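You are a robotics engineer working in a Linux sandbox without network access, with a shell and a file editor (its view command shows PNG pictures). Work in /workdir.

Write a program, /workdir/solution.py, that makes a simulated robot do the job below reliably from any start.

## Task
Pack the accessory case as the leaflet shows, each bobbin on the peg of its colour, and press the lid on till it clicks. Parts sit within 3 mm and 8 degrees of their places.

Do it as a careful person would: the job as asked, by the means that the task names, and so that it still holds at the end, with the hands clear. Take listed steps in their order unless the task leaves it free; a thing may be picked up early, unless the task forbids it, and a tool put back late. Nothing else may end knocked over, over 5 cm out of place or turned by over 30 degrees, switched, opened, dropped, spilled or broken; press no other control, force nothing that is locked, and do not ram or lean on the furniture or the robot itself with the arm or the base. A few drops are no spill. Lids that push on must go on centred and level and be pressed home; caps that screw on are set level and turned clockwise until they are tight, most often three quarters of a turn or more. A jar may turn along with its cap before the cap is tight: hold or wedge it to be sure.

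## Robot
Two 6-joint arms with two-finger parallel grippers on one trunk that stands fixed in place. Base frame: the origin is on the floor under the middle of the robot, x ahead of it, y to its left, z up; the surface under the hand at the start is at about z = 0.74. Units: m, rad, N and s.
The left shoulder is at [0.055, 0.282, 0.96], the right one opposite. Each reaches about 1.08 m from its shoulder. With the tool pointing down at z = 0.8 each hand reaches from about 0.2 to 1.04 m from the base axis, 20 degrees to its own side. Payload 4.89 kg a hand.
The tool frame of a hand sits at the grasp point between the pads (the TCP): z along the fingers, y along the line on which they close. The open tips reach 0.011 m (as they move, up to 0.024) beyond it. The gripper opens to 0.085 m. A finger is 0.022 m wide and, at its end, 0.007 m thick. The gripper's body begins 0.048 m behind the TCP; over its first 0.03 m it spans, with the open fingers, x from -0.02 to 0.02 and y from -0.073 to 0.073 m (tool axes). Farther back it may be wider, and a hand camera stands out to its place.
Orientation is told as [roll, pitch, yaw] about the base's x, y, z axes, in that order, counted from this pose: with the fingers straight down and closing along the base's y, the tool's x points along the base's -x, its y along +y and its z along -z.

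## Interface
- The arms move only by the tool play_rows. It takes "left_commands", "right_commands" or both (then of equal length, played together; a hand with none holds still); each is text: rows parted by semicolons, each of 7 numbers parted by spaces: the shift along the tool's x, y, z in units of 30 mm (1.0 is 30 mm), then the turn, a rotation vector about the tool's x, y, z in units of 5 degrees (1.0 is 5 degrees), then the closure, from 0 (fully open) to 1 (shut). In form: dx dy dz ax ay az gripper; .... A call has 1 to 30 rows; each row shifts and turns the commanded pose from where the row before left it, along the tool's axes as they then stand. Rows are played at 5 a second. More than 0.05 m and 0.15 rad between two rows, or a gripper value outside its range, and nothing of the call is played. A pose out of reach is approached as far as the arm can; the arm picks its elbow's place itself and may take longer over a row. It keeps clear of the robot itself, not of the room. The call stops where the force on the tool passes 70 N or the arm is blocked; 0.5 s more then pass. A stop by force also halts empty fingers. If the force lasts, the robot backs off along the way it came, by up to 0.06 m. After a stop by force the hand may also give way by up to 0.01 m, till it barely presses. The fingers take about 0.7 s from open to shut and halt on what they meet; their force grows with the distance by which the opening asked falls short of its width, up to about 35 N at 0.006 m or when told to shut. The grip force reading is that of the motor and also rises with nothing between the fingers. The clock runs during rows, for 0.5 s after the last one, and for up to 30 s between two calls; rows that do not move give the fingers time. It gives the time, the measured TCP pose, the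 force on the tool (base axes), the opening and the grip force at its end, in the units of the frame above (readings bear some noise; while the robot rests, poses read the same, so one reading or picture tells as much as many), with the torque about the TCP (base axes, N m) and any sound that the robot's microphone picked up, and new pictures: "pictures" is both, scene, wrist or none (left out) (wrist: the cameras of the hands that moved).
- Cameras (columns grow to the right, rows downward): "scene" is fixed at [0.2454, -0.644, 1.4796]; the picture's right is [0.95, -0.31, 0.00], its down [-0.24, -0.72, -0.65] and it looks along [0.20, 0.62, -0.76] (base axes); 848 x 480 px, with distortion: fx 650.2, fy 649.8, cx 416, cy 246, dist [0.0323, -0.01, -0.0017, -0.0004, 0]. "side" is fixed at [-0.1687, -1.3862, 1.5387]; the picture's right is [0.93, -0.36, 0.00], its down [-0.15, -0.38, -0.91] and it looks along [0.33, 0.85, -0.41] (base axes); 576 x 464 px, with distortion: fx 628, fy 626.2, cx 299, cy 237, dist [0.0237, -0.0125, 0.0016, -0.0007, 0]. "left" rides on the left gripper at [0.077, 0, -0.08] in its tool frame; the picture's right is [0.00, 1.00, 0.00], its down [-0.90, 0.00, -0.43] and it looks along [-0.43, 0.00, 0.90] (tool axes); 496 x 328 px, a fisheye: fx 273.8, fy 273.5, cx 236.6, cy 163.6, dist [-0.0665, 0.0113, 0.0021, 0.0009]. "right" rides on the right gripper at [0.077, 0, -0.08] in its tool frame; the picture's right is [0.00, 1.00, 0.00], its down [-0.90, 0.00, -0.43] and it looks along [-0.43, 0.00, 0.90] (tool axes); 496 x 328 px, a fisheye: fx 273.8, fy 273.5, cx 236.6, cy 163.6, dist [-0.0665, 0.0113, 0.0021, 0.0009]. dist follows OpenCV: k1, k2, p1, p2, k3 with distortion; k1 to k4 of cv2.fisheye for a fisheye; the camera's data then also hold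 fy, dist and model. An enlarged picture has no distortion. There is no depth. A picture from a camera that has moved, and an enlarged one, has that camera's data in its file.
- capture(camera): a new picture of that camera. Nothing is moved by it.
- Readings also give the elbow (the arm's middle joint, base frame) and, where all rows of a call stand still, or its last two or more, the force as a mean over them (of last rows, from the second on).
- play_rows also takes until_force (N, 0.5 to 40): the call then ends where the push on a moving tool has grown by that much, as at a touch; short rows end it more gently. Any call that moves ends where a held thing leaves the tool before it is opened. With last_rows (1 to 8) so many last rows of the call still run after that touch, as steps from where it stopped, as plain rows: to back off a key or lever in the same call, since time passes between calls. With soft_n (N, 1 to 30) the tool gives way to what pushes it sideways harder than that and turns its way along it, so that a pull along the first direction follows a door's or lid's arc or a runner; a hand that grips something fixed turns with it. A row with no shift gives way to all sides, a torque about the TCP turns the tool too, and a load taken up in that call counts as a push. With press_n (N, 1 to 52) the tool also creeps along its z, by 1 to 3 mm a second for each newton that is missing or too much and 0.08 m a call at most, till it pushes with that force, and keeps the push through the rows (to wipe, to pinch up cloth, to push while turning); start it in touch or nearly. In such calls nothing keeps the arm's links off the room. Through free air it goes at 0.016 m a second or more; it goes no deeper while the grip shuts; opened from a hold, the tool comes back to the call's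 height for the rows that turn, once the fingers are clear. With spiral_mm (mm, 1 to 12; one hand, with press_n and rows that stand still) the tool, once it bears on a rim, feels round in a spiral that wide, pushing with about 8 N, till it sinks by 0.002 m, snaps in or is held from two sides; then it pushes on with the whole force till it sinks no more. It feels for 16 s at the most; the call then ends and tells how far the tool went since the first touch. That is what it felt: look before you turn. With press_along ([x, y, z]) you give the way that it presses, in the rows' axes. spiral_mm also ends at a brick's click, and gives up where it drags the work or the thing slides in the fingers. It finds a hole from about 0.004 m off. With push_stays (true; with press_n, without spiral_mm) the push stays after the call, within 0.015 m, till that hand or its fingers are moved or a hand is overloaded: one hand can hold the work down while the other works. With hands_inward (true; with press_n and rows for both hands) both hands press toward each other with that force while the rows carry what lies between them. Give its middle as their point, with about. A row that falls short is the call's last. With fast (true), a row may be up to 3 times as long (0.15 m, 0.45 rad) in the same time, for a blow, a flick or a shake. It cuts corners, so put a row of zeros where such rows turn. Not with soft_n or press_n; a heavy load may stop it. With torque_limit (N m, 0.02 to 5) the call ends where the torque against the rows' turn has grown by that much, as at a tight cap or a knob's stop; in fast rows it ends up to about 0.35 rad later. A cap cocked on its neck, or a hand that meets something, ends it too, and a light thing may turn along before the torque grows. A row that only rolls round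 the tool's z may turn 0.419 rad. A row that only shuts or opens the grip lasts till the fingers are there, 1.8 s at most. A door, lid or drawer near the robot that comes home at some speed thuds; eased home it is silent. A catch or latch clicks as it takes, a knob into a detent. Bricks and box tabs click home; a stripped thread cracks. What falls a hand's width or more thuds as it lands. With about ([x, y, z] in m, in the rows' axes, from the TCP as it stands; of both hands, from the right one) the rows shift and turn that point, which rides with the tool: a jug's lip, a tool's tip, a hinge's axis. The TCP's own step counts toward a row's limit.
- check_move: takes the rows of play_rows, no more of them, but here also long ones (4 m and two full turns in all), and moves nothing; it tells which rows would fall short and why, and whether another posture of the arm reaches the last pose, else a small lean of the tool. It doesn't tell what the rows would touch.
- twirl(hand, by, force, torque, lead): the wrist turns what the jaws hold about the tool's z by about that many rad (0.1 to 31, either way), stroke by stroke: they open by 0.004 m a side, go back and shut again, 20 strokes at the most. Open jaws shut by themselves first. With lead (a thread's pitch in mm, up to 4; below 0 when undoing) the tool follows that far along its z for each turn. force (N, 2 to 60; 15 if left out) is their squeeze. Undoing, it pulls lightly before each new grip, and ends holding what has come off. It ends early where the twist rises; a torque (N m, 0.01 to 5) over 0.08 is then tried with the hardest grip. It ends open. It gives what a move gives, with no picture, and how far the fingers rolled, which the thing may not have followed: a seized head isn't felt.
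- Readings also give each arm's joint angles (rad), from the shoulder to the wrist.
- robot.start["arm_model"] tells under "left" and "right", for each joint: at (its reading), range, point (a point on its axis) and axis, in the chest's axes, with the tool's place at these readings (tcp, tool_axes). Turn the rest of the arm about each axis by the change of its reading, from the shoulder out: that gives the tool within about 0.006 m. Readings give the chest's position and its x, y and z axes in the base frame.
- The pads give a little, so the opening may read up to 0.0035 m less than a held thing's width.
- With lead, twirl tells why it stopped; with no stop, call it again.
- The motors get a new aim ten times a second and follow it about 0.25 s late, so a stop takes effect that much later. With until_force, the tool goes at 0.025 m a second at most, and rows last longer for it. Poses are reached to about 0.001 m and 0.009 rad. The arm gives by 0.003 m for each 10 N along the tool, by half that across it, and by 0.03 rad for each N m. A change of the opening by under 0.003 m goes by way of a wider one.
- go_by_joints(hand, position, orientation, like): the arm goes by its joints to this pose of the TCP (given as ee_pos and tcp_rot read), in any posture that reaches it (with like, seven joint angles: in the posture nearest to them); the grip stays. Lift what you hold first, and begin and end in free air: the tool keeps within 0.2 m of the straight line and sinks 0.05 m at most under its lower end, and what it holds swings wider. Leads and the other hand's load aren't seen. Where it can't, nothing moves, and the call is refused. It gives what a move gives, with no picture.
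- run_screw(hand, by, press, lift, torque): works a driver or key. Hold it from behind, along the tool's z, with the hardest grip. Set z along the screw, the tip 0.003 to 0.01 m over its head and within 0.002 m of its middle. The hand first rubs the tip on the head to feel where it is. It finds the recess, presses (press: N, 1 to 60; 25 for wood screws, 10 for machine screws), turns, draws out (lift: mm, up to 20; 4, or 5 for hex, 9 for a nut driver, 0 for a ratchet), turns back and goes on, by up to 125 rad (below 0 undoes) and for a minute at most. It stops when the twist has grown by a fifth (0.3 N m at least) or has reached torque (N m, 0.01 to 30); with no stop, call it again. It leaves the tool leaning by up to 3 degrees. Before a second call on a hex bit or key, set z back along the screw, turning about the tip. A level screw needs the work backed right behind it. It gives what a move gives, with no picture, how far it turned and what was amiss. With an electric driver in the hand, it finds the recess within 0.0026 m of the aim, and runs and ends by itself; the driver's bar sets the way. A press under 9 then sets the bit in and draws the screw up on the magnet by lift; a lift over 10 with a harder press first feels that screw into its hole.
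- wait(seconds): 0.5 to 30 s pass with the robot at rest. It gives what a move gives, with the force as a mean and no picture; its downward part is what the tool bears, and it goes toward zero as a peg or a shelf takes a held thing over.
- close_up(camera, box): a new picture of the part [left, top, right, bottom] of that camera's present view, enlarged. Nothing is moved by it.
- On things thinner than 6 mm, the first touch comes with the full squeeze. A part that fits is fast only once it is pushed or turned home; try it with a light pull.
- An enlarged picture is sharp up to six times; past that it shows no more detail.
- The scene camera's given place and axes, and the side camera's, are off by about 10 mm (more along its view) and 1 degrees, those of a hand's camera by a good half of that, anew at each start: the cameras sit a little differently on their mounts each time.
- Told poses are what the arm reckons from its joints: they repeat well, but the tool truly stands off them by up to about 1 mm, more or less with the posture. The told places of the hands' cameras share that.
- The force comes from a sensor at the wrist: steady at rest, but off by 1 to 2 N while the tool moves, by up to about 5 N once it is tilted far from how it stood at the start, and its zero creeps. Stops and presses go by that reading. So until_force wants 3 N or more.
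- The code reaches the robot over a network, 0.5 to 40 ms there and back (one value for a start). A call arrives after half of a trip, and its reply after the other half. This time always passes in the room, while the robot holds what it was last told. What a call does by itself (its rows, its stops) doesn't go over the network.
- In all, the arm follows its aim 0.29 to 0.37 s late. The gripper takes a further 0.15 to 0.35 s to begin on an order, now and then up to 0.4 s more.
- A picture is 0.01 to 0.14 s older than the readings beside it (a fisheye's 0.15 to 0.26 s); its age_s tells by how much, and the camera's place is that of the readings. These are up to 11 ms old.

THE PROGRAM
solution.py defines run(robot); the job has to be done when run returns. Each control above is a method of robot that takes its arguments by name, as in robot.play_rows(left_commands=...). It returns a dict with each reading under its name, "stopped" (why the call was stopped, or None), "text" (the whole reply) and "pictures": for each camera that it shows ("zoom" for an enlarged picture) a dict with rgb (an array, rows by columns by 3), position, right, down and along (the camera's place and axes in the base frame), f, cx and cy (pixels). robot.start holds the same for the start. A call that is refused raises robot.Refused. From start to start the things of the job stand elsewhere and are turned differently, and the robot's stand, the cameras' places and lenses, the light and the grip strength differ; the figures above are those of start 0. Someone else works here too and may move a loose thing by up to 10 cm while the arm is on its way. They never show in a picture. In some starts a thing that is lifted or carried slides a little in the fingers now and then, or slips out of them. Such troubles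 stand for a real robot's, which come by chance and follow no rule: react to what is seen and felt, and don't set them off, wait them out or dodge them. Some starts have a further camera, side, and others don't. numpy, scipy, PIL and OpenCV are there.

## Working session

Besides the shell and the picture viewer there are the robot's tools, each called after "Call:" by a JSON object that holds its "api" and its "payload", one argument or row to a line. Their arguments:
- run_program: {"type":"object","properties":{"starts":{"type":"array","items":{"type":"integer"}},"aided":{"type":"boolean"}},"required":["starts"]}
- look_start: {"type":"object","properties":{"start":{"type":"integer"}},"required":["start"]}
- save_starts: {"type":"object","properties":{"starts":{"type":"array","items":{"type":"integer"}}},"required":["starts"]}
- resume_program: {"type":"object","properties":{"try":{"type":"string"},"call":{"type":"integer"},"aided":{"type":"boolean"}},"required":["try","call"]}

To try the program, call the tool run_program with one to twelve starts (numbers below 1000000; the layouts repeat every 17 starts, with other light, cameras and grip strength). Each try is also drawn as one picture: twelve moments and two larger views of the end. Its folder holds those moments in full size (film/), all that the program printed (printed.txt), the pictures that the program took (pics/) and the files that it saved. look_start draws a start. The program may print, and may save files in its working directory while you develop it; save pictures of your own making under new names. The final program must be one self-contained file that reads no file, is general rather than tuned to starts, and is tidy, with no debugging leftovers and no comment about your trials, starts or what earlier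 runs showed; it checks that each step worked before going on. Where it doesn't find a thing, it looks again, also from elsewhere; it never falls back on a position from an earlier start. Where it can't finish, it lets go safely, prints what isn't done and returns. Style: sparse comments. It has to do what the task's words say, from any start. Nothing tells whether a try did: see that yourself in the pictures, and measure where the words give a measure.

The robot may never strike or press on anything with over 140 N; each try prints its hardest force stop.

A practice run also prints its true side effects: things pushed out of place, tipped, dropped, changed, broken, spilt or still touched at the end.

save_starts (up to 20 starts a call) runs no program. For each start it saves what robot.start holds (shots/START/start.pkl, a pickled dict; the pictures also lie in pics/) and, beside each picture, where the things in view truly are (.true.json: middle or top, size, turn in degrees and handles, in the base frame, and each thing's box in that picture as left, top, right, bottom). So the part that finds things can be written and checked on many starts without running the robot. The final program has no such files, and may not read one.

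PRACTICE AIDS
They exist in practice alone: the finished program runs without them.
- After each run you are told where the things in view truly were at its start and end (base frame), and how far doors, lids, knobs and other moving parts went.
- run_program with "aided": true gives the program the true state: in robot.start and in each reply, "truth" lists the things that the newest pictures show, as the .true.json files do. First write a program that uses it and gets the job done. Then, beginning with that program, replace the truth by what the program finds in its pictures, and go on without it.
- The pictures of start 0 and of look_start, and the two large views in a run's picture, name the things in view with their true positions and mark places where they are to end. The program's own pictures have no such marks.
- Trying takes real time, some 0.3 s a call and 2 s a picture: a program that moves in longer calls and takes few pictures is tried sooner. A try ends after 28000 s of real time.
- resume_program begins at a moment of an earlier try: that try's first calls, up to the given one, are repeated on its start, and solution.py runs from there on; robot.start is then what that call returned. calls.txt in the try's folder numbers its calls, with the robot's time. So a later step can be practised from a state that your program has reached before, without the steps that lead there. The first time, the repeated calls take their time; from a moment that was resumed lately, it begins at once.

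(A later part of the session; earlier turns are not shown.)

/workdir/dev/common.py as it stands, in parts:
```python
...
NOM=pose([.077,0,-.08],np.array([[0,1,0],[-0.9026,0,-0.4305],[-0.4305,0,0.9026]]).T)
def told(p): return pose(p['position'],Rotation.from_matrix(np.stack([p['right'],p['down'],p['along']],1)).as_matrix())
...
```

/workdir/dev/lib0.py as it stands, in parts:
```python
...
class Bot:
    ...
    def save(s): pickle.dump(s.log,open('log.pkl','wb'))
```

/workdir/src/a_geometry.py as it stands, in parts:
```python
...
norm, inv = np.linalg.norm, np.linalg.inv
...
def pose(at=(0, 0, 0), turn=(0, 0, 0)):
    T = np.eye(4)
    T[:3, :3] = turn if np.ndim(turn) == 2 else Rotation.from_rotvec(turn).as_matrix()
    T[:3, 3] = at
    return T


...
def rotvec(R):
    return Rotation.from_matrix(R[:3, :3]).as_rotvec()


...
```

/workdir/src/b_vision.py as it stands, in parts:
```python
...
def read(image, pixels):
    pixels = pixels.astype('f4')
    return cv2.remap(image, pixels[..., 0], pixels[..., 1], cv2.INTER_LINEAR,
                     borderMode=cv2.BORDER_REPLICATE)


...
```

```bash
cd /workdir && cat dev/common.py dev/cal.py dev/lib0.py dev/viz.py; cat solution.py
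```

```text
import sys,glob,json,time
for f in ['src/a_geometry.py','src/b_vision.py','dev/viz.py']: exec(open('/workdir/'+f).read())
np.set_printoptions(suppress=True,precision=3,linewidth=170)
NOM=pose([.077,0,-.08],np.array([[0,1,0],[-0.9026,0,-0.4305],[-0.4305,0,0.9026]]).T)
def told(p): return pose(p['position'],Rotation.from_matrix(np.stack([p['right'],p['down'],p['along']],1)).as_matrix())
def mk(e,he=np.eye(4),bal=(.97,1,1.03)): return View(e['pic'],told(e['pic'])@he,np.array(bal))
def search(cost,par,steps,refit=None):
    c=cost(par)
    for d in steps:
        for k in par:
            for sg in(1,-1):
                while True:
                    q=dict(par);q[k]=round(par[k]+sg*d,2)
                    try: c2=cost(q)
                    except Exception: break
                    if c2<c-3e-4: par,c=q,c2
                    else: break
        if refit: refit(par);c=cost(par)
    return par,c
def ecost(pairs,s,tol=.3):
    tot=[]
    for v,T in pairs:
        e,o=visible_edges(v,s,T,[],900)
        if len(e)<4: continue
        off,st,_,_=match_edges(v,s,T,e,o,2.5*tol*MM)
        tot.append(1-ramp(st,.015,.06)*np.exp(-(off/(tol*MM))**2))
    return np.concatenate(tot).mean()
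def defaults(F): return {k:v.default for k,v in inspect.signature(F).parameters.items() if k!='c'}
exec(open('/workdir/dev/common.py').read())
def marks():
    M=[]
    for y in(84,48,12): M+=[(ring(13.95,0,-6,y),True),(ring(9,0,-6,y),False)]
    M+=[(ring(22.7,-1.2,44,72,24),True),(pocket(44,(-94.7,3),(-71.2,10.6),(-21.4,10.6)),True),(pocket(-6,(-87.7,8.6),(-28.4,8.6)),True),
        (pocket(-48,(-9.7,10.6),(57.6,10.6)),True),(pocket(-48,(-100.7,4.7),(-74,6.7),(-23.4,6.7)),True)]
    return M
CASE=Shape(marks=marks(),step=2.5)
def calib(L,T):
    x=np.zeros(12)
    for reaches in ([8,8,6,4,2,1,1],[1,1,.5]):
        he=pose(x[:3],x[3:6]);Tc=nudged(T,x[6:]);obs=[]
        for e in L:
            v=mk(e,he);f=Fit([v],CASE,Tc,reaches,most=400)
            cov=inv(f.information+np.eye(6))+np.diag([3e-4]*3+[1.5e-3]*3)**2
            obs.append((told(e['pic']),inv(v.camera)@f.T,inv(np.linalg.cholesky(cov)),f.score))
        def res(x): return np.concatenate([W@difference(C@pose(x[:3],x[3:6])@S,nudged(T,x[6:])) for C,S,W,_ in obs]+[x[:6]/([.006]*3+[.012]*3)])
        r=least_squares(res,x,loss='soft_l1',x_scale=1e-3);x=r.x
    print('he',x[:6]*1e3,'sd',np.sqrt(np.diag(inv(r.jac.T@r.jac)))[:6]*1e3,'case',x[6:]*1e3,[round(o[3],2) for o in obs])
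    for C,S,W,_ in obs: print('   ',difference(C@pose(x[:3],x[3:6])@S,nudged(T,x[6:]))*1e3)
    return pose(x[:3],x[3:6]),nudged(T,x[6:])
def tip(w): return 24.3-57.15+np.sqrt(57.15**2-(w/2-5.7)**2)
def pads(w,t=6.5,x=11,c=4,L=37.5,dz=0,dw=0):
    z=tip(w)+dz;a=np.linspace(0,np.pi/2,5)
    prof=[(s*(x-c+c*np.cos(b)),z-c+c*np.sin(b)) for s in(1,-1) for b in a]+[(x,z-L),(-x,z-L)]
    return Shape(*[(np.array([(px,s*(w/2+dw+y),pz) for px,pz in prof for y in(0,t)]),'black') for s in(1,-1)])
if __name__=='__main__':
    L3=pickle.load(open('runs/003_start13/log.pkl','rb'));L4=pickle.load(open('runs/004_start2/log.pkl','rb'))
    ims=[]
    for L,T,fg in (([e for e in L3 if e['tag']=='case'],pose([.57,.005,.768]),[e for e in L3 if e['tag']=='fingers'][:3]),([e for e in L4 if e['tag']=='rcase'],pose([.62,.055,.768]),[e for e in L4 if e['tag']=='rfingers'])):
        he,Tc=calib(L,T)
        for e in fg:
            v=mk(e,he);tool=told(e['pic'])@inv(NOM);S=pads(e['width']*1e3)
            f=Fit([v],S,tool,[2,2,1,1,.5],prior=(tool,np.diag([1e4]*3+[1e7]*3)))
            print('fingers',(inv(tool)@f.T)[:3,3]*1e3,rotvec(inv(tool)@f.T)*1e3,f.score)
            ims.append(overlay(v,[(S,tool)],3)[400:1100])
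        pickle.dump((he,Tc),open('dev/cal_%s.pkl'%L[0]['hand'],'wb'))
    sheet([ims[0],ims[-1]],'view/a.png',1)
import numpy as np, pickle, cv2
from scipy.spatial.transform import Rotation as Rot
R0=np.diag([-1.,1,-1])
def rot(rpy): return Rot.from_euler('xyz',rpy).as_matrix()@R0
def Rz(a): return Rot.from_rotvec([0,0,a]).as_matrix()
def Ry(a): return Rot.from_rotvec([0,a,0]).as_matrix()
CAMP=np.array([0.077,0,-0.08])
class Bot:
    def __init__(s,robot):
        s.r=robot; s.st=robot.start; s.log=[]; s.g={'left':0,'right':0}
        s.lens={h:robot.start['pictures'][h] for h in('left','right')}
    def pose(s,h): return np.array(s.st[h+'_ee_pos']),rot(s.st[h+'_tcp_rot'])
    def rows(s,h,rows,**kw):
        s.st=s.r.play_rows(**{h+'_commands':';'.join(' '.join('%.5f'%v for v in r) for r in rows)},**kw)
        if s.st['stopped']: print('STOP',s.st['stopped'])
        return s.st
    def move(s,h,p,R,settle=3,**kw):
        p0,Ra=s.pose(h);p=np.array(p)
        rv=Rot.from_matrix(Ra.T@R).as_rotvec()
        n=int(max(1,np.ceil(np.linalg.norm(p-p0)/0.04),np.ceil(np.linalg.norm(rv)/0.13)))
        rows=[];Rc=Ra
        for i in range(n):
            rows.append([*(Rc.T@(p-p0)/n/0.03),*np.degrees(rv/n)/5,s.g[h]])
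            Rc=Rc@Rot.from_rotvec(rv/n).as_matrix()
        rows+=[[0]*6+[s.g[h]]]*settle
        s.rows(h,rows,**kw)
        p1,R1=s.pose(h)
        print('move',h,p.round(4),'err',((p1-p)*1e3).round(1),(Rot.from_matrix(R1@R.T).as_rotvec()*1e3).round(1))
    def zoom(s,h,P,rad,tag):
        p,R=s.pose(h);L=s.lens[h]
        C=p+R@CAMP
        A=R@np.array([[0,1,0],[-0.9026,0,-0.4305],[-0.4305,0,0.9026]]).T
        v=A.T@(np.array(P)-C); d=np.linalg.norm(v); th=np.arccos(v[2]/d)
        k=L['dist']; td=th*(1+k[0]*th**2+k[1]*th**4+k[2]*th**6+k[3]*th**8)
        u=np.array([L['cx'],L['cy']])+L['f']*td*v[:2]/max(1e-9,np.hypot(*v[:2]))
        w=L['f']*rad/d
        box=[max(0,u[0]-w),max(0,u[1]-w),min(496,u[0]+w),min(328,u[1]+w)]
        return s.box(h,box,tag)
    def box(s,h,box,tag):
        try: z=s.r.close_up(camera=h,box=[int(round(b)) for b in box])['pictures']['zoom']
        except Exception as e: print('zoomfail',tag,box,e); return
        s.log.append(dict(tag=tag,hand=h,pic=z,box=box,pos=s.st[h+'_ee_pos'],rpy=s.st[h+'_tcp_rot'],q=s.st[h+'_joint angles'],width=s.st[h+'_width']))
        return z
    def view(s,h,P,yaw,off,dist,tilt=0):
        # camera sees P at angle off from the tool axis
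        R=Rz(yaw)@R0@Ry(tilt)
        d=R@np.array([-np.sin(off),0,np.cos(off)])
        s.move(h,np.array(P)-d*dist-R@CAMP,R)
    def save(s): pickle.dump(s.log,open('log.pkl','wb'))
import pickle,inspect
from PIL import Image,ImageDraw
def overlay(view,items,scale=1,label=''):
    im=cv2.resize(view.rgb,None,fx=scale,fy=scale,interpolation=cv2.INTER_CUBIC).copy()
    for k,(shape,T) in enumerate(items):
        e,o=visible_edges(view,shape,T,[],1500)
        if len(e)==0: continue
        for p,oo in zip(view.project(carry(T,e[:,:3])),o):
            cv2.circle(im,tuple(int(v) for v in ((p+.5)*scale-.5)*16),16,(0,255,0) if oo else (0,255,255),-1,cv2.LINE_AA,4)
    if label: cv2.putText(im,label,(3,14),0,.5,(255,0,255),1,cv2.LINE_AA)
    return im
def sheet(ims,out,cols):
    h=max(i.shape[0] for i in ims);w=max(i.shape[1] for i in ims);rows=(len(ims)+cols-1)//cols
    M=np.zeros((h*rows,w*cols,3),'u1')
    for j,im in enumerate(ims): M[j//cols*h:j//cols*h+im.shape[0],j%cols*w:j%cols*w+im.shape[1]]=im
    Image.fromarray(M).save(out)
import numpy as np, pickle, cv2
from scipy.spatial.transform import Rotation as Rot
R0=np.diag([-1.,1,-1])
def rot(rpy): return Rot.from_euler('xyz',rpy).as_matrix()@R0
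def Rz(a): return Rot.from_rotvec([0,0,a]).as_matrix()
def Ry(a): return Rot.from_rotvec([0,a,0]).as_matrix()
CAMP=np.array([0.077,0,-0.08])
class Bot:
    def __init__(s,robot):
        s.r=robot; s.st=robot.start; s.log=[]; s.g={'left':0,'right':0}
        s.lens={h:robot.start['pictures'][h] for h in('left','right')}
    def pose(s,h): return np.array(s.st[h+'_ee_pos']),rot(s.st[h+'_tcp_rot'])
    def rows(s,h,rows,**kw):
        s.st=s.r.play_rows(**{h+'_commands':';'.join(' '.join('%.5f'%v for v in r) for r in rows)},**kw)
        if s.st['stopped']: print('STOP',s.st['stopped'])
        return s.st
    def move(s,h,p,R,settle=3,**kw):
        p0,Ra=s.pose(h);p=np.array(p)
        rv=Rot.from_matrix(Ra.T@R).as_rotvec()
        n=int(max(1,np.ceil(np.linalg.norm(p-p0)/0.04),np.ceil(np.linalg.norm(rv)/0.13)))
        rows=[];Rc=Ra
        for i in range(n):
            rows.append([*(Rc.T@(p-p0)/n/0.03),*np.degrees(rv/n)/5,s.g[h]])
            Rc=Rc@Rot.from_rotvec(rv/n).as_matrix()
        rows+=[[0]*6+[s.g[h]]]*settle
        s.rows(h,rows,**kw)
        p1,R1=s.pose(h)
        print('move',h,p.round(4),'err',((p1-p)*1e3).round(1),(Rot.from_matrix(R1@R.T).as_rotvec()*1e3).round(1))
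    def zoom(s,h,P,rad,tag):
        p,R=s.pose(h);L=s.lens[h]
        C=p+R@CAMP
        A=R@np.array([[0,1,0],[-0.9026,0,-0.4305],[-0.4305,0,0.9026]]).T
        v=A.T@(np.array(P)-C); d=np.linalg.norm(v); th=np.arccos(v[2]/d)
        k=L['dist']; td=th*(1+k[0]*th**2+k[1]*th**4+k[2]*th**6+k[3]*th**8)
        u=np.array([L['cx'],L['cy']])+L['f']*td*v[:2]/max(1e-9,np.hypot(*v[:2]))
        w=L['f']*rad/d
        box=[max(0,u[0]-w),max(0,u[1]-w),min(496,u[0]+w),min(328,u[1]+w)]
        return s.box(h,box,tag)
    def box(s,h,box,tag):
        try: z=s.r.close_up(camera=h,box=[int(round(b)) for b in box])['pictures']['zoom']
        except Exception as e: print('zoomfail',tag,box,e); return
        s.log.append(dict(tag=tag,hand=h,pic=z,box=box,pos=s.st[h+'_ee_pos'],rpy=s.st[h+'_tcp_rot'],q=s.st[h+'_joint angles'],width=s.st[h+'_width']))
        return z
    def view(s,h,P,yaw,off,dist,tilt=0):
        # camera sees P at angle off from the tool axis
        R=Rz(yaw)@R0@Ry(tilt)
        d=R@np.array([-np.sin(off),0,np.cos(off)])
        s.move(h,np.array(P)-d*dist-R@CAMP,R)
    def save(s): pickle.dump(s.log,open('log.pkl','wb'))
import time
def run(robot):
    b=Bot(robot); T=robot.start['truth']; D=np.radians
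    get=lambda n:[np.array(t['centre']) for t in T if n in t['name']][0]
    c=get('accessory case')
    b.move('right',[0.45,-0.5,1.05],R0)
    def show(tag):
        print(tag,b.st['t'],b.st['left_ee_pos'],b.st['left_tcp_rot'],b.st['left_joint angles'],b.st['left_ft_force'])
    def pic(tag):
        z=b.zoom('left',c+[0,.04,0],.06,tag); print('   cam',z['position'],z['along'],z['right'])
    for P in (c+[0,.04,0],c+[0.02,.06,0]):
        R=R0;d=R@np.array([-np.sin(D(15)),0,np.cos(D(15))])
        b.move('left',P-d*.19-R@CAMP,R,settle=0);show('arr');pic('settle')
        for i in range(3):
            b.st=robot.wait(seconds=.5);show('wait');pic('settle')
    for i in range(8):
        b.rows('left',[[0.01,0,0,0,0,0,0]]+[[0]*7]*3);show('x-.3')
        if i%2: pic('step')
    for i in range(6):
        b.rows('left',[[0,0.01,0,0,0,0,0]]+[[0]*7]*3);show('y+.3')
    for i in range(4):
        b.rows('left',[[0,-0.02,0,0,0,0,0]]+[[0]*7]*3);show('y-.6')
    for i in range(6):
        b.rows('left',[[0,0,0,0,0,.03,0]]+[[0]*7]*3);show('yaw.15deg')
    # touch
    spot=c+[0.0,0.19,0]
    for g in (0,.3,.6,.75,.9):
        b.g['left']=g
        b.move('left',[spot[0],spot[1],0.753+0.034],R0)
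        b.rows('left',[[0,0,1/30,0,0,0,g]]*28,until_force=4);show('touch %g'%g)
        b.st=robot.wait(seconds=.5);show('wait');print(b.st['left_width'],b.st['text'][-300:] if g==0 else '')
        for i in range(2):
            b.rows('left',[[0,0,1/30,0,0,0,g]]+[[0]*6+[g]]*3);show('  +1')
        b.move('left',[spot[0],spot[1],0.753+0.034],R0)
    b.move('left',[spot[0],spot[1],0.95],R0)
    b.g['left']=0
    lf=get('leaflet')
    for p,tl in (([.55,.25,1.08],0),([.55,-.05,1.08],0),([.7,.05,1.1],0)):
        b.move('left',p,R0@Ry(D(tl)));b.box('left',[40,0,450,300],'leaflet')
    b.move('left',[.45,.5,1.05],R0)
    P=get('case lid')
    for yaw,off,dist,tilt in [(0,10,.28,0),(60,20,.3,0),(0,28,.3,-30),(70,28,.3,-30),(-50,28,.3,-30)]:
        b.view('right',P,D(yaw),D(off),dist,D(tilt)); b.zoom('right',P,.15,'lid');b.zoom('right',P+[0,0,.02],.04,'handle')
    for yaw,off,dist,tilt in [(0,20,.26,0),(0,20,.26,15),(90,20,.26,0),(-60,20,.26,0),(0,20,.26,-25)]:
        b.view('right',c,D(yaw),D(off),dist,D(tilt)); b.zoom('right',c,.14,'rcase')
    b.box('right',[80,130,400,328],'rfingers')
    # the right hand looks at the left one
    b.move('right',[0.5,-0.25,1.05],R0)
    b.move('right',[0.5,-0.15,1.05],Rot.from_rotvec([D(65),0,0]).as_matrix()@Rz(D(90))@R0)
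    for yaw,g in ((0,0),(90,0),(90,.7)):
        b.g['left']=g
        b.move('left',[0.5,0.15,1.05],Rz(D(yaw))@R0,settle=5)
        b.zoom('right',[.5,.15,1.17],.2,'hand');b.log[-1]['other']=b.pose('left')
        b.zoom('right',[.5,.15,1.08],.09,'hand');b.log[-1]['other']=b.pose('left')
    print(robot.check_move(left_commands='0 0 20 0 0 0 0;0 -12 0 0 0 0 0;0 0 0 0 0 40 0'))
    print(robot.check_move(left_commands='0 0 2 0 0 0 0;0 -1 0 0 0 0 0'))
    b.save()
```

View /workdir/start0/pics/000_scene.png

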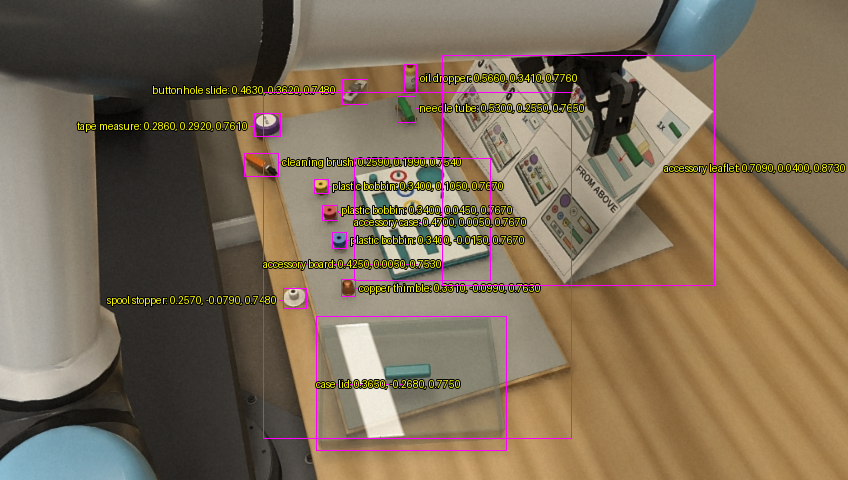

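```bash
cd /workdir && ls runs/004_start2 runs/004_start2/pics | head -80; cat shots/0/pics/*scene*.true.json | head -c 3500; ls shots/0 shots/0/pics; python - <<'E'
import pickle
s=pickle.load(open('shots/0/start.pkl','rb'))
print(s.keys())
print({k:(v if k not in('rgb',) else v.shape) for k,v in s['pictures']['left'].items()})
print(s['arm_model'])
E
```

```text
runs/004_start2:
calls.txt
film
film.png
log.pkl
pics
printed.txt
solution.py

runs/004_start2/pics:
000_left.json
000_left.png
000_right.json
000_right.png
000_scene.json
000_scene.png
000_side.json
000_side.png
004_zoom.json
004_zoom.png
006_zoom.json
006_zoom.png
008_zoom.json
008_zoom.png
010_zoom.json
010_zoom.png
012_zoom.json
012_zoom.png
014_zoom.json
014_zoom.png
017_zoom.json
017_zoom.png
019_zoom.json
019_zoom.png
022_zoom.json
022_zoom.png
026_zoom.json
026_zoom.png
029_zoom.json
029_zoom.png
033_zoom.json
033_zoom.png
095_zoom.json
095_zoom.png
098_zoom.json
098_zoom.png
100_zoom.json
100_zoom.png
104_zoom.json
104_zoom.png
105_zoom.json
105_zoom.png
108_zoom.json
108_zoom.png
109_zoom.json
109_zoom.png
111_zoom.json
111_zoom.png
112_zoom.json
112_zoom.png
114_zoom.json
114_zoom.png
115_zoom.json
115_zoom.png
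118_zoom.json
118_zoom.png
119_zoom.json
119_zoom.png
121_zoom.json
121_zoom.png
123_zoom.json
123_zoom.png
126_zoom.json
126_zoom.png
128_zoom.json
128_zoom.png
131_zoom.json
131_zoom.png
132_zoom.json
132_zoom.png
{"time_s": 0.0, "things": [{"name": "plastic bobbin", "centre": [0.34, 0.045, 0.767], "size": [0.02, 0.02, 0.012], "yaw": -90.0, "tilt": 0, "foot_top_z": [0.761, 0.773], "box": [322, 205, 337, 220]}, {"name": "plastic bobbin", "centre": [0.34, -0.015, 0.767], "size": [0.02, 0.02, 0.012], "yaw": -90.0, "tilt": 0, "foot_top_z": [0.761, 0.773], "box": [332, 232, 346, 248]}, {"name": "plastic bobbin", "centre": [0.34, 0.105, 0.767], "size": [0.02, 0.02, 0.012], "yaw": -90.0, "tilt": 0, "foot_top_z": [0.761, 0.773], "box": [314, 179, 328, 193]}, {"name": "spool stopper", "centre": [0.257, -0.079, 0.748], "size": [0.032, 0.032, 0.017], "yaw": -125.0, "tilt": 0, "foot_top_z": [0.74, 0.757], "box": [283, 288, 306, 308]}, {"name": "copper thimble", "centre": [0.331, -0.099, 0.763], "size": [0.019, 0.019, 0.02], "yaw": -48.0, "tilt": 0, "foot_top_z": [0.753, 0.773], "box": [341, 279, 355, 296]}, {"name": "tape measure", "centre": [0.286, 0.292, 0.761], "size": [0.043, 0.043, 0.017], "yaw": 95.0, "tilt": 0, "foot_top_z": [0.753, 0.77], "box": [254, 113, 280, 136]}, {"name": "oil dropper", "centre": [0.566, 0.341, 0.776], "size": [0.02, 0.02, 0.072], "yaw": 41.0, "tilt": 0, "foot_top_z": [0.74, 0.812], "box": [404, 64, 416, 92]}, {"name": "needle tube", "centre": [0.53, 0.255, 0.765], "size": [0.016, 0.016, 0.058], "yaw": 150.0, "tilt": 90, "foot_top_z": [0.757, 0.773], "box": [397, 96, 415, 122]}, {"name": "buttonhole slide", "centre": [0.463, 0.362, 0.748], "size": [0.066, 0.02, 0.017], "yaw": 47.0, "tilt": 0, "foot_top_z": [0.74, 0.757], "box": [342, 79, 367, 104]}, {"name":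 "cleaning brush", "centre": [0.259, 0.199, 0.754], "size": [0.076, 0.012, 0.015], "yaw": -61.0, "tilt": 16, "foot_top_z": [0.74, 0.768], "box": [244, 153, 278, 176]}, {"name": "case lid", "centre": [0.365, -0.268, 0.775], "size": [0.22, 0.15, 0.048], "yaw": -15.0, "tilt": 6, "foot_top_z": [0.74, 0.81], "box": [316, 316, 506, 450]}, {"name": "accessory leaflet", "centre": [0.709, 0.04, 0.873], "size": [0.42, 0.193, 0.265], "yaw": -85.0, "tilt": 0, "foot_top_z": [0.74, 1.005], "box": [442, 55, 714, 285]}, {"name": "accessory case", "centre": [0.47, 0.005, 0.767], "size": [0.22, 0.15, 0.028], "yaw": -90.0, "tilt": 0, "foot_top_z": [0.753, 0.781], "box": [354, 158, 490, 280]}, {"name": "accessory board", "centre": [0.425, 0.005, 0.753], "size": [0.62, 0.3, 0.027], "yaw": -90.0, "tilt": 0, "foot_top_z": [0.74, 0.767], "box": [263, 92, 571, 438]}]}shots/0:
pics
start.pkl

shots/0/pics:
000_left.json
000_left.png
000_left.true.json
000_right.json
000_right.png
000_right.true.json
000_scene.json
000_scene.png
000_scene.true.json
000_side.json
000_side.png
000_side.true.json
dict_keys(['stopped', 'text', 't', 'left_ee_pos', 'left_tcp_rot', 'left_ft_force', 'left_wrist_torque', 'left_width', 'left_grip_force', 'left_joint angles', 'left_elbow', 'right_ee_pos', 'right_tcp_rot', 'right_ft_force', 'right_wrist_torque', 'right_width', 'right_grip_force', 'right_joint angles', 'right_elbow', 'chest position', 'chest axes', 'pictures', 'arm_model'])
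{'position': array([0.4518, 0.2707, 1.1046]), 'right': array([-8.e-04,  1.e+00, -6.e-04]), 'down': array([0.9027, 0.001 , 0.4305]), 'along': array([ 4.305e-01, -2.000e-04, -9.027e-01]), 'f': 273.8, 'cx': 236.6, 'cy': 163.6, 'fy': 273.5, 'dist': array([-0.0665,  0.0113,  0.0021,  0.0009]), 'model': 'fisheye', 'age_s': 0.209, 'rgb': (328, 496, 3)}
{'left': {'at': [0.03281, 0.00105, 0.0, 1.87675, 1.87832, 1.57097, 0.03281], 'range': [[-2.96706, 2.96706], [-1.65806, 1.95477], [0.0, 0.0], [0.03491, 2.86234], [-1.15192, 4.76475], [-2.96706, 2.96706], [-3.05433, 3.05433]], 'point': [[0.06, 0.42, 0.0], [0.0555, 0.2821, 0.0], [0.0555, 0.2821, 0.0], [0.0603, 0.413, 0.425], [0.4337, 0.4007, 0.3065], [0.4296, 0.2738, 0.3065], [0.5295, 0.2705, 0.2066]], 'axis': [[0.0, 0.0, -1.0], [0.0328, 0.9995, 0.0], [0.0, 0.0, 0.0], [0.0328, 0.9995, 0.0], [-0.0328, -0.9995, 0.0], [0.9995, -0.0328, 0.0005], [-0.0005, -0.0001, 1.0]], 'slides': [False, False, False, False, False, False, False], 'tcp': [0.5296, 0.2705, 0.0645], 'tool_axes': [[-1.0, -0.0001, -0.0005], [-0.0001, 1.0, 0.0001], [0.0005, 0.0001, -1.0]]}, 'right': {'at': [0.25395, 0.31887, 0.0, 1.53938, 1.85912, 1.5708, 0.2536], 'range': [[-2.96706, 2.96706], [-1.65806, 1.95477], [0.0, 0.0], [0.03491, 2.86234], [-1.15192, 4.76475], [-2.96706, 2.96706], [-3.05433, 3.05433]], 'point': [[0.06, -0.42, 0.0], [0.0253, -0.2864, 0.0], [0.0253, -0.2864, 0.0], [0.1872, -0.3797, 0.4036], [0.5511, -0.2853, 0.2925], [0.5191, -0.1623, 0.2925], [0.616, -0.1372, 0.1925]], 'axis': [[0.0, 0.0, 1.0], [-0.2513, 0.9679, 0.0], [0.0, 0.0, 0.0], [-0.2513, 0.9679, 0.0], [0.2513, -0.9679, 0.0], [-0.9679, -0.2513, -0.0009], [0.0009, 0.0001, -1.0]], 'slides': [False, False, False, False, False, False, False], 'tcp': [0.6162, -0.1372, 0.0505], 'tool_axes': [[-1.0, -0.0003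, -0.0009], [-0.0003, 1.0, 0.0001], [0.0009, 0.0001, -1.0]]}}
```

```bash
cd /workdir && python - <<'E'
import pickle,numpy as np
from PIL import Image
L=pickle.load(open('runs/004_start2/log.pkl','rb'))
ims=[e['pic']['rgb'] for e in L if e['tag']=='leaflet']
print([i.shape for i in ims])
Image.fromarray(np.hstack(ims)).save('view/a.png')
E
cat runs/004_start2/calls.txt | head -20; ls view runs/002_start8/pics | head -80
```

```text
[(496, 496, 3), (496, 496, 3), (496, 496, 3)]
1 3.1 s play_rows
2 5.7 s play_rows
3 5.7 s close_up
4 6.7 s wait
5 6.7 s close_up
6 7.7 s wait
7 7.7 s close_up
8 8.8 s wait
9 8.8 s close_up
10 9.6 s play_rows
11 9.6 s close_up
12 10.6 s wait
13 10.6 s close_up
14 11.6 s wait
15 11.6 s close_up
16 12.6 s wait
17 12.6 s close_up
18 14.1 s play_rows
19 15.5 s play_rows
20 15.5 s close_up
runs/002_start8/pics:
000_left.json
000_left.png
000_right.json
000_right.png
000_scene.json
000_scene.png
000_side.json
000_side.png
002_scene.json
002_scene.png
003_zoom.json
003_zoom.png
004_zoom.json
004_zoom.png
005_zoom.json
005_zoom.png
006_zoom.json
006_zoom.png
007_zoom.json
007_zoom.png
008_zoom.json
008_zoom.png
009_left.json
009_left.png
010_zoom.json
010_zoom.png
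011_zoom.json
011_zoom.png
012_zoom.json
012_zoom.png
013_zoom.json
013_zoom.png

view:
a.png
b.png
c.png
m0.png
m1.png
m2.png
```

View /workdir/view/a.png

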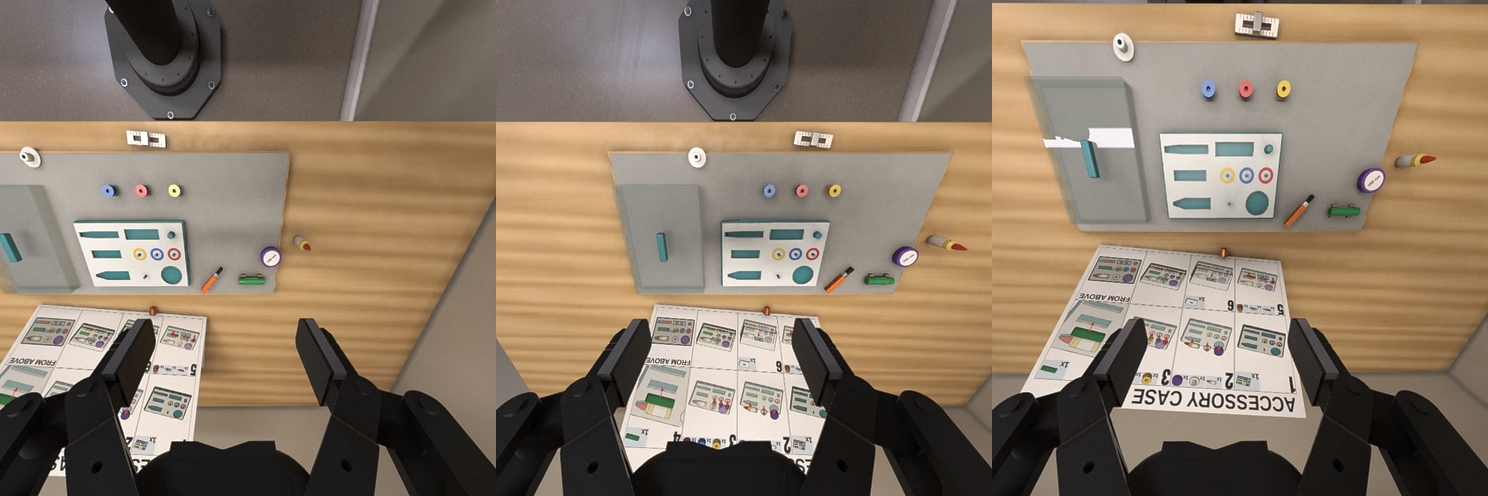

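```bash
cd /workdir && python - <<'E'
from PIL import Image
import numpy as np
ims=[np.array(Image.open(f'runs/002_start8/pics/{k:03d}_zoom.png').convert('RGB')) for k in (3,4,5,6,7,8)]
print([i.shape for i in ims])
h=max(i.shape[0] for i in ims);w=max(i.shape[1] for i in ims)
M=np.zeros((2*h,3*w,3),'u1')
for j,i in enumerate(ims): M[j//3*h:j//3*h+i.shape[0],j%3*w:j%3*w+i.shape[1]]=i
Image.fromarray(M).resize((1600,int(1600*M.shape[0]/M.shape[1]))).save('view/a.png')
E
```

```text
[(482, 848, 3), (482, 848, 3), (482, 848, 3), (482, 848, 3), (482, 848, 3), (482, 848, 3)]
```

View /workdir/view/a.png

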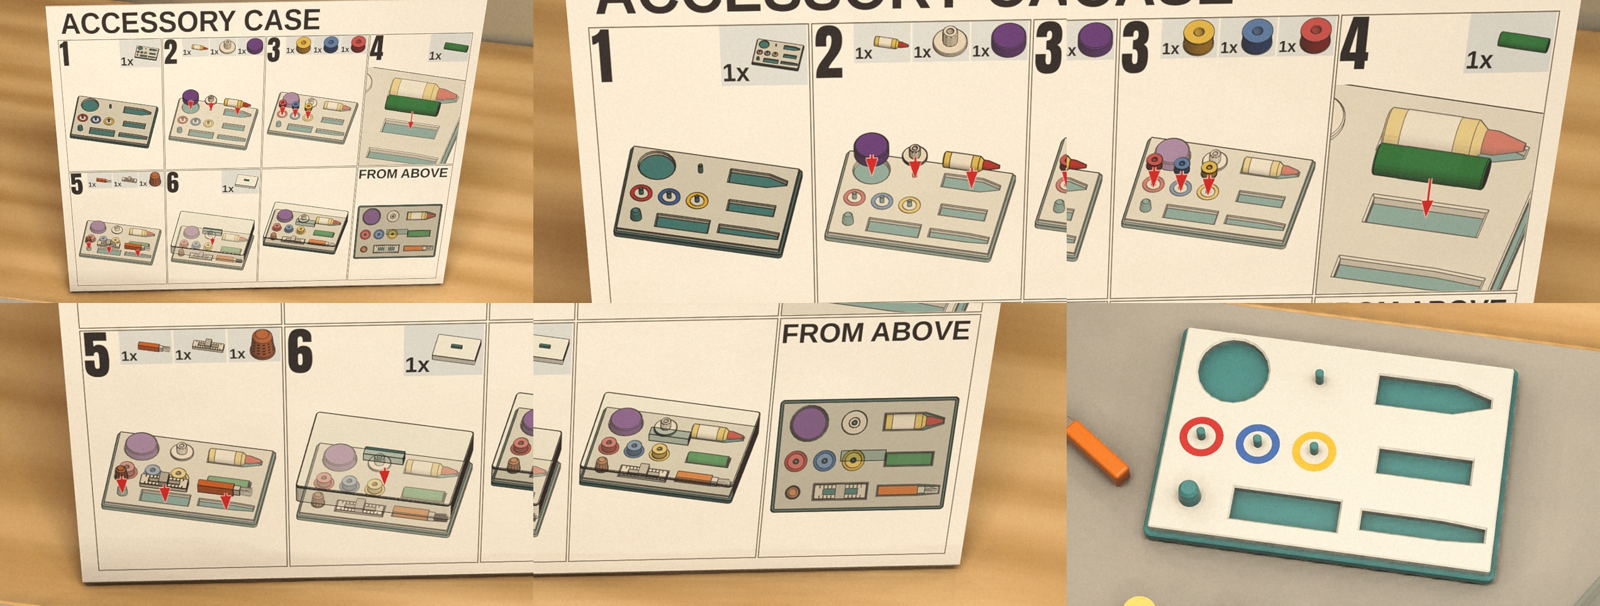

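```bash
cd /workdir && df -h . | tail -1 && python - <<'E'
import pickle,numpy as np
from scipy.spatial.transform import Rotation as R
np.set_printoptions(suppress=True,precision=4,linewidth=170)
for k in range(17):
    s=pickle.load(open(f'shots/{k}/start.pkl','rb'))
    out=[]
    for h in('left','right'):
        p=s['pictures'][h];Rt=R.from_euler('xyz',s[h+'_tcp_rot']).as_matrix()@np.diag([-1,1,-1])
        out+=[np.array(s[h+'_ee_pos']),np.array(s[h+'_tcp_rot']),Rt.T@(p['position']-s[h+'_ee_pos'])]
    print(k,*out,Rt.T@p['along'],p['f'],p['rgb'].shape,s['chest position'])
E
```

```text
/dev/vda        252G  1.6G   80G   2% /
0 [0.5297 0.2706 1.0246] [0. 0. 0.] [ 0.0779  0.0001 -0.08  ] [ 0.616  -0.1373  1.0106] [ 0.    -0.002  0.   ] [ 0.0768  0.     -0.08  ] [-0.429   0.0001  0.9033] 273.8 (328, 496, 3) [0.0001, 0.0002, 0.96]
1 [0.5436 0.4244 1.0594] [ 0.    -0.002 -0.002] [ 0.0774  0.0007 -0.0801] [ 0.5519 -0.0976  1.0187] [ 0.     0.    -0.003] [ 0.0771  0.0002 -0.0798] [-0.4303 -0.001   0.9028] 273.8 (328, 496, 3) [-0.0001, 0.0001, 0.9601]
2 [0.6171 0.4155 1.0991] [-0.001  0.002  0.   ] [ 0.0762 -0.0001 -0.0803] [ 0.5368 -0.1625  1.0281] [0.001 0.    0.   ] [ 0.077  -0.0001 -0.0799] [-0.4312 -0.001   0.9023] 273.8 (328, 496, 3) [0.0002, -0.0001, 0.96]
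3 [0.6059 0.3571 1.0854] [0.002 0.    0.004] [ 0.0773  0.0014 -0.0804] [ 0.5496 -0.1085  1.0881] [0.002 0.    0.   ] [ 0.077   0.0002 -0.08  ] [-0.4324 -0.0009  0.9016] 273.8 (328, 496, 3) [-0.0002, 0.0, 0.96]
4 [0.629  0.1991 1.064 ] [0.    0.    0.002] [ 0.0773  0.0006 -0.0799] [ 0.545  -0.3154  1.0165] [ 0.    -0.002  0.002] [ 0.0768  0.0001 -0.0799] [-0.4303  0.0009  0.9027] 273.8 (328, 496, 3) [0.0001, 0.0, 0.9601]
5 [0.6295 0.4208 1.0715] [0. 0. 0.] [ 0.0762  0.0006 -0.0804] [ 0.5475 -0.1195  1.0165] [0. 0. 0.] [ 0.0769 -0.0001 -0.08  ] [-0.4315 -0.0002  0.9022] 273.8 (328, 496, 3) [0.0, 0.0001, 0.96]
6 [0.563  0.3298 1.0119] [0.    0.002 0.   ] [ 0.0758  0.0002 -0.0804] [ 0.6475 -0.174   1.0336] [0. 0. 0.] [ 0.077   0.0001 -0.0796] [-0.43   -0.0003  0.9029] 273.8 (328, 496, 3) [-0.0001, -0.0001, 0.96]
7 [0.6832 0.3452 1.0763] [0. 0. 0.] [ 0.0772  0.0004 -0.0804] [ 0.6867 -0.3498  1.0289] [-0.001 -0.002  0.002] [ 0.0769  0.0002 -0.08  ] [-0.43   -0.0003  0.9029] 273.8 (328, 496, 3) [-0.0, 0.0, 0.9599]
8 [0.5977 0.3425 1.0409] [-0.001  0.     0.003] [ 0.0768  0.0006 -0.0802] [ 0.6421 -0.176   1.0313] [ 0.     0.    -0.002] [ 0.0772  0.     -0.08  ] [-0.4295  0.001   0.9031] 273.8 (328, 496, 3) [0.0, -0.0, 0.96]
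9 [0.6264 0.5051 1.08  ] [0. 0. 0.] [ 0.0762  0.0002 -0.0803] [ 0.5538 -0.0886  1.0621] [0. 0. 0.] [ 0.077  -0.0001 -0.0798] [-0.43    0.0014  0.9028] 273.8 (328, 496, 3) [-0.0, -0.0002, 0.96]
10 [0.4428 0.4687 1.0891] [0.002 0.    0.   ] [ 0.0772  0.0007 -0.0803] [ 0.5606 -0.0192  1.0801] [0. 0. 0.] [ 0.0774  0.0001 -0.08  ] [-0.4297  0.0009  0.903 ] 273.8 (328, 496, 3) [0.0, -0.0, 0.96]
11 [0.6062 0.3276 1.0391] [0. 0. 0.] [ 0.0778  0.0003 -0.0801] [ 0.5346 -0.1684  1.096 ] [0. 0. 0.] [ 0.077   0.0001 -0.0799] [-0.4292 -0.0005  0.9032] 273.8 (328, 496, 3) [-0.0, 0.0001, 0.9601]
12 [0.6198 0.3475 1.0136] [0.    0.    0.002] [ 0.0766  0.0009 -0.0802] [ 0.5373 -0.1598  1.0861] [0. 0. 0.] [ 0.0769  0.     -0.0801] [-0.4308 -0.0005  0.9025] 273.8 (328, 496, 3) [0.0001, -0.0, 0.96]
13 [0.6375 0.3079 0.9945] [0. 0. 0.] [ 0.077   0.0006 -0.0801] [ 0.5649 -0.1951  1.0502] [0.    0.002 0.001] [ 0.077   0.0001 -0.0797] [-0.431   0.0006  0.9023] 273.8 (328, 496, 3) [0.0001, 0.0001, 0.9601]
14 [0.5727 0.3288 1.0351] [-0.002  0.     0.   ] [ 0.0764  0.0002 -0.0802] [ 0.5381 -0.1584  1.0453] [0. 0. 0.] [ 0.0768  0.     -0.08  ] [-0.4294 -0.0004  0.9032] 273.8 (328, 496, 3) [0.0, -0.0, 0.9601]
15 [0.601  0.43   1.0697] [0. 0. 0.] [ 0.0777 -0.0001 -0.0798] [ 0.6387 -0.2392  1.0882] [0.001 0.    0.   ] [ 0.0772  0.0001 -0.0799] [-0.4297 -0.      0.9029] 273.8 (328, 496, 3) [-0.0001, -0.0001, 0.96]
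16 [0.5393 0.1522 1.0711] [0.    0.    0.002] [ 0.0767  0.0007 -0.0805] [ 0.5755 -0.22    1.0574] [0. 0. 0.] [ 0.0769  0.     -0.0799] [-0.4313  0.0003  0.9022] 273.8 (328, 496, 3) [0.0001, -0.0001, 0.96]
```

```bash
cd /workdir && python - <<'E'
exec(open('dev/common.py').read())
for r in ('003_start13','004_start2'):
    L=pickle.load(open(f'runs/{r}/log.pkl','rb'))
    for e in L[::3]:
        T=pose(e['pos'],Rotation.from_euler('xyz',e['rpy']).as_matrix()@np.diag([-1,1,-1]))
        D=inv(T)@told(e['pic'])@inv(NOM)
        print(e['hand'],e['tag'],e['pos'],D[:3,3]*1e3,rotvec(D)*1e3)
E
```

```text
left case [0.5575, 0.0048, 0.931] [-0.107  0.678 -0.408] [-2.616 -0.09   0.403]
left case [0.5703, 0.0169, 0.9313] [ 0.782  0.175 -0.319] [0.236 1.773 1.094]
left case [0.5696, -0.0064, 0.9312] [-0.885 -0.075 -0.285] [ 1.08  -2.071  2.127]
left case [0.5701, -0.053, 0.92] [0.79  0.169 0.406] [-1.324  2.846  1.86 ]
left casepart [0.5668, 0.0047, 0.8729] [-0.302  0.881 -0.208] [-1.589 -0.792  1.902]
left casepart [0.6474, 0.075, 0.8729] [-0.189  0.427 -0.591] [-2.618  0.128 -0.082]
left caseside [0.4644, 0.0749, 0.8572] [-0.512  0.602 -0.303] [-0.914 -0.796  2.339]
left bobbin [0.4094, 0.1279, 0.858] [ 0.597  0.242 -0.282] [0.114 2.816 2.499]
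left stopper [0.491, 0.2441, 0.8525] [ 0.415  0.186 -0.335] [-1.637  0.669  0.686]
left slide [0.3936, 0.2659, 0.8534] [-0.148  0.766 -0.128] [-0.501 -0.484  2.502]
left brush [0.6657, 0.3962, 0.8458] [ 0.158 -0.091 -0.423] [0.27  0.761 0.72 ]
left tape [0.3343, 0.2336, 0.8571] [-0.222  0.508 -0.255] [-0.42   0.307  1.826]
left tube [0.5991, 0.3381, 0.8564] [ 0.644  0.26  -0.617] [0.225 3.27  1.651]
left dropper [0.356, 0.1981, 0.8801] [ 0.488  0.253 -0.39 ] [-0.674  1.573  1.7  ]
left thimble [0.4395, 0.2629, 0.8543] [ 0.616  0.113 -0.497] [0.12  2.464 1.744]
left fingers [0.4999, 0.3993, 1.0005] [-0.226  1.092 -0.426] [-1.549 -0.355  1.812]
left fingers [0.4999, 0.3993, 1.0005] [-0.226  1.093 -0.426] [-1.527 -0.355  1.767]
right lid [0.4645, 0.2438, 0.963] [-0.41 -0.17 -0.09] [-0.374 -0.664  0.885]
right handle [0.3297, 0.2652, 0.8891] [0.088 0.188 0.131] [-1.105  0.173  2.607]
left settle [0.6485, 0.0951, 0.8703] [-0.977 -0.311  0.01 ] [ 1.173  0.773 -0.299]
left settle [0.6485, 0.0953, 0.8706] [-0.785 -0.057 -0.092] [ 1.935 -0.568  0.028]
left settle [0.6671, 0.1151, 0.8706] [-1.092 -0.12  -0.099] [ 1.814  0.341 -0.323]
left step [0.6663, 0.1152, 0.8704] [-0.759 -0.419 -0.167] [ 1.885  0.746 -0.418]
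left leaflet [0.5493, 0.2498, 1.0796] [-0.647 -0.037 -0.232] [ 0.54   0.662 -0.079]
right lid [0.6178, -0.1663, 0.9726] [-0.17  -0.401  0.23 ] [0.896 1.105 0.82 ]
right handle [0.5769, -0.1894, 0.9788] [-0.103 -0.134  0.153] [1.592 1.306 1.165]
right lid [0.5394, -0.3053, 0.9059] [ 0.121 -0.104  0.113] [ 0.75   1.313 -0.104]
right handle [0.4953, -0.0539, 0.9042] [-0.042  0.093  0.157] [ 0.256 -0.851 -1.563]
right rcase [0.6198, 0.0432, 0.9316] [ 0.025 -0.052  0.309] [ 0.4    0.757 -0.284]
right rfingers [0.5393, 0.0554, 0.9112] [ 0.009 -0.167  0.2  ] [ 0.631  1.061 -0.04 ]
right hand [0.5002, -0.1504, 1.0506] [0.036 0.082 0.342] [-0.553  0.863  0.171]
right hand [0.5001, -0.1504, 1.0506] [ 0.036 -0.012  0.343] [-0.598  0.863  0.15 ]
```

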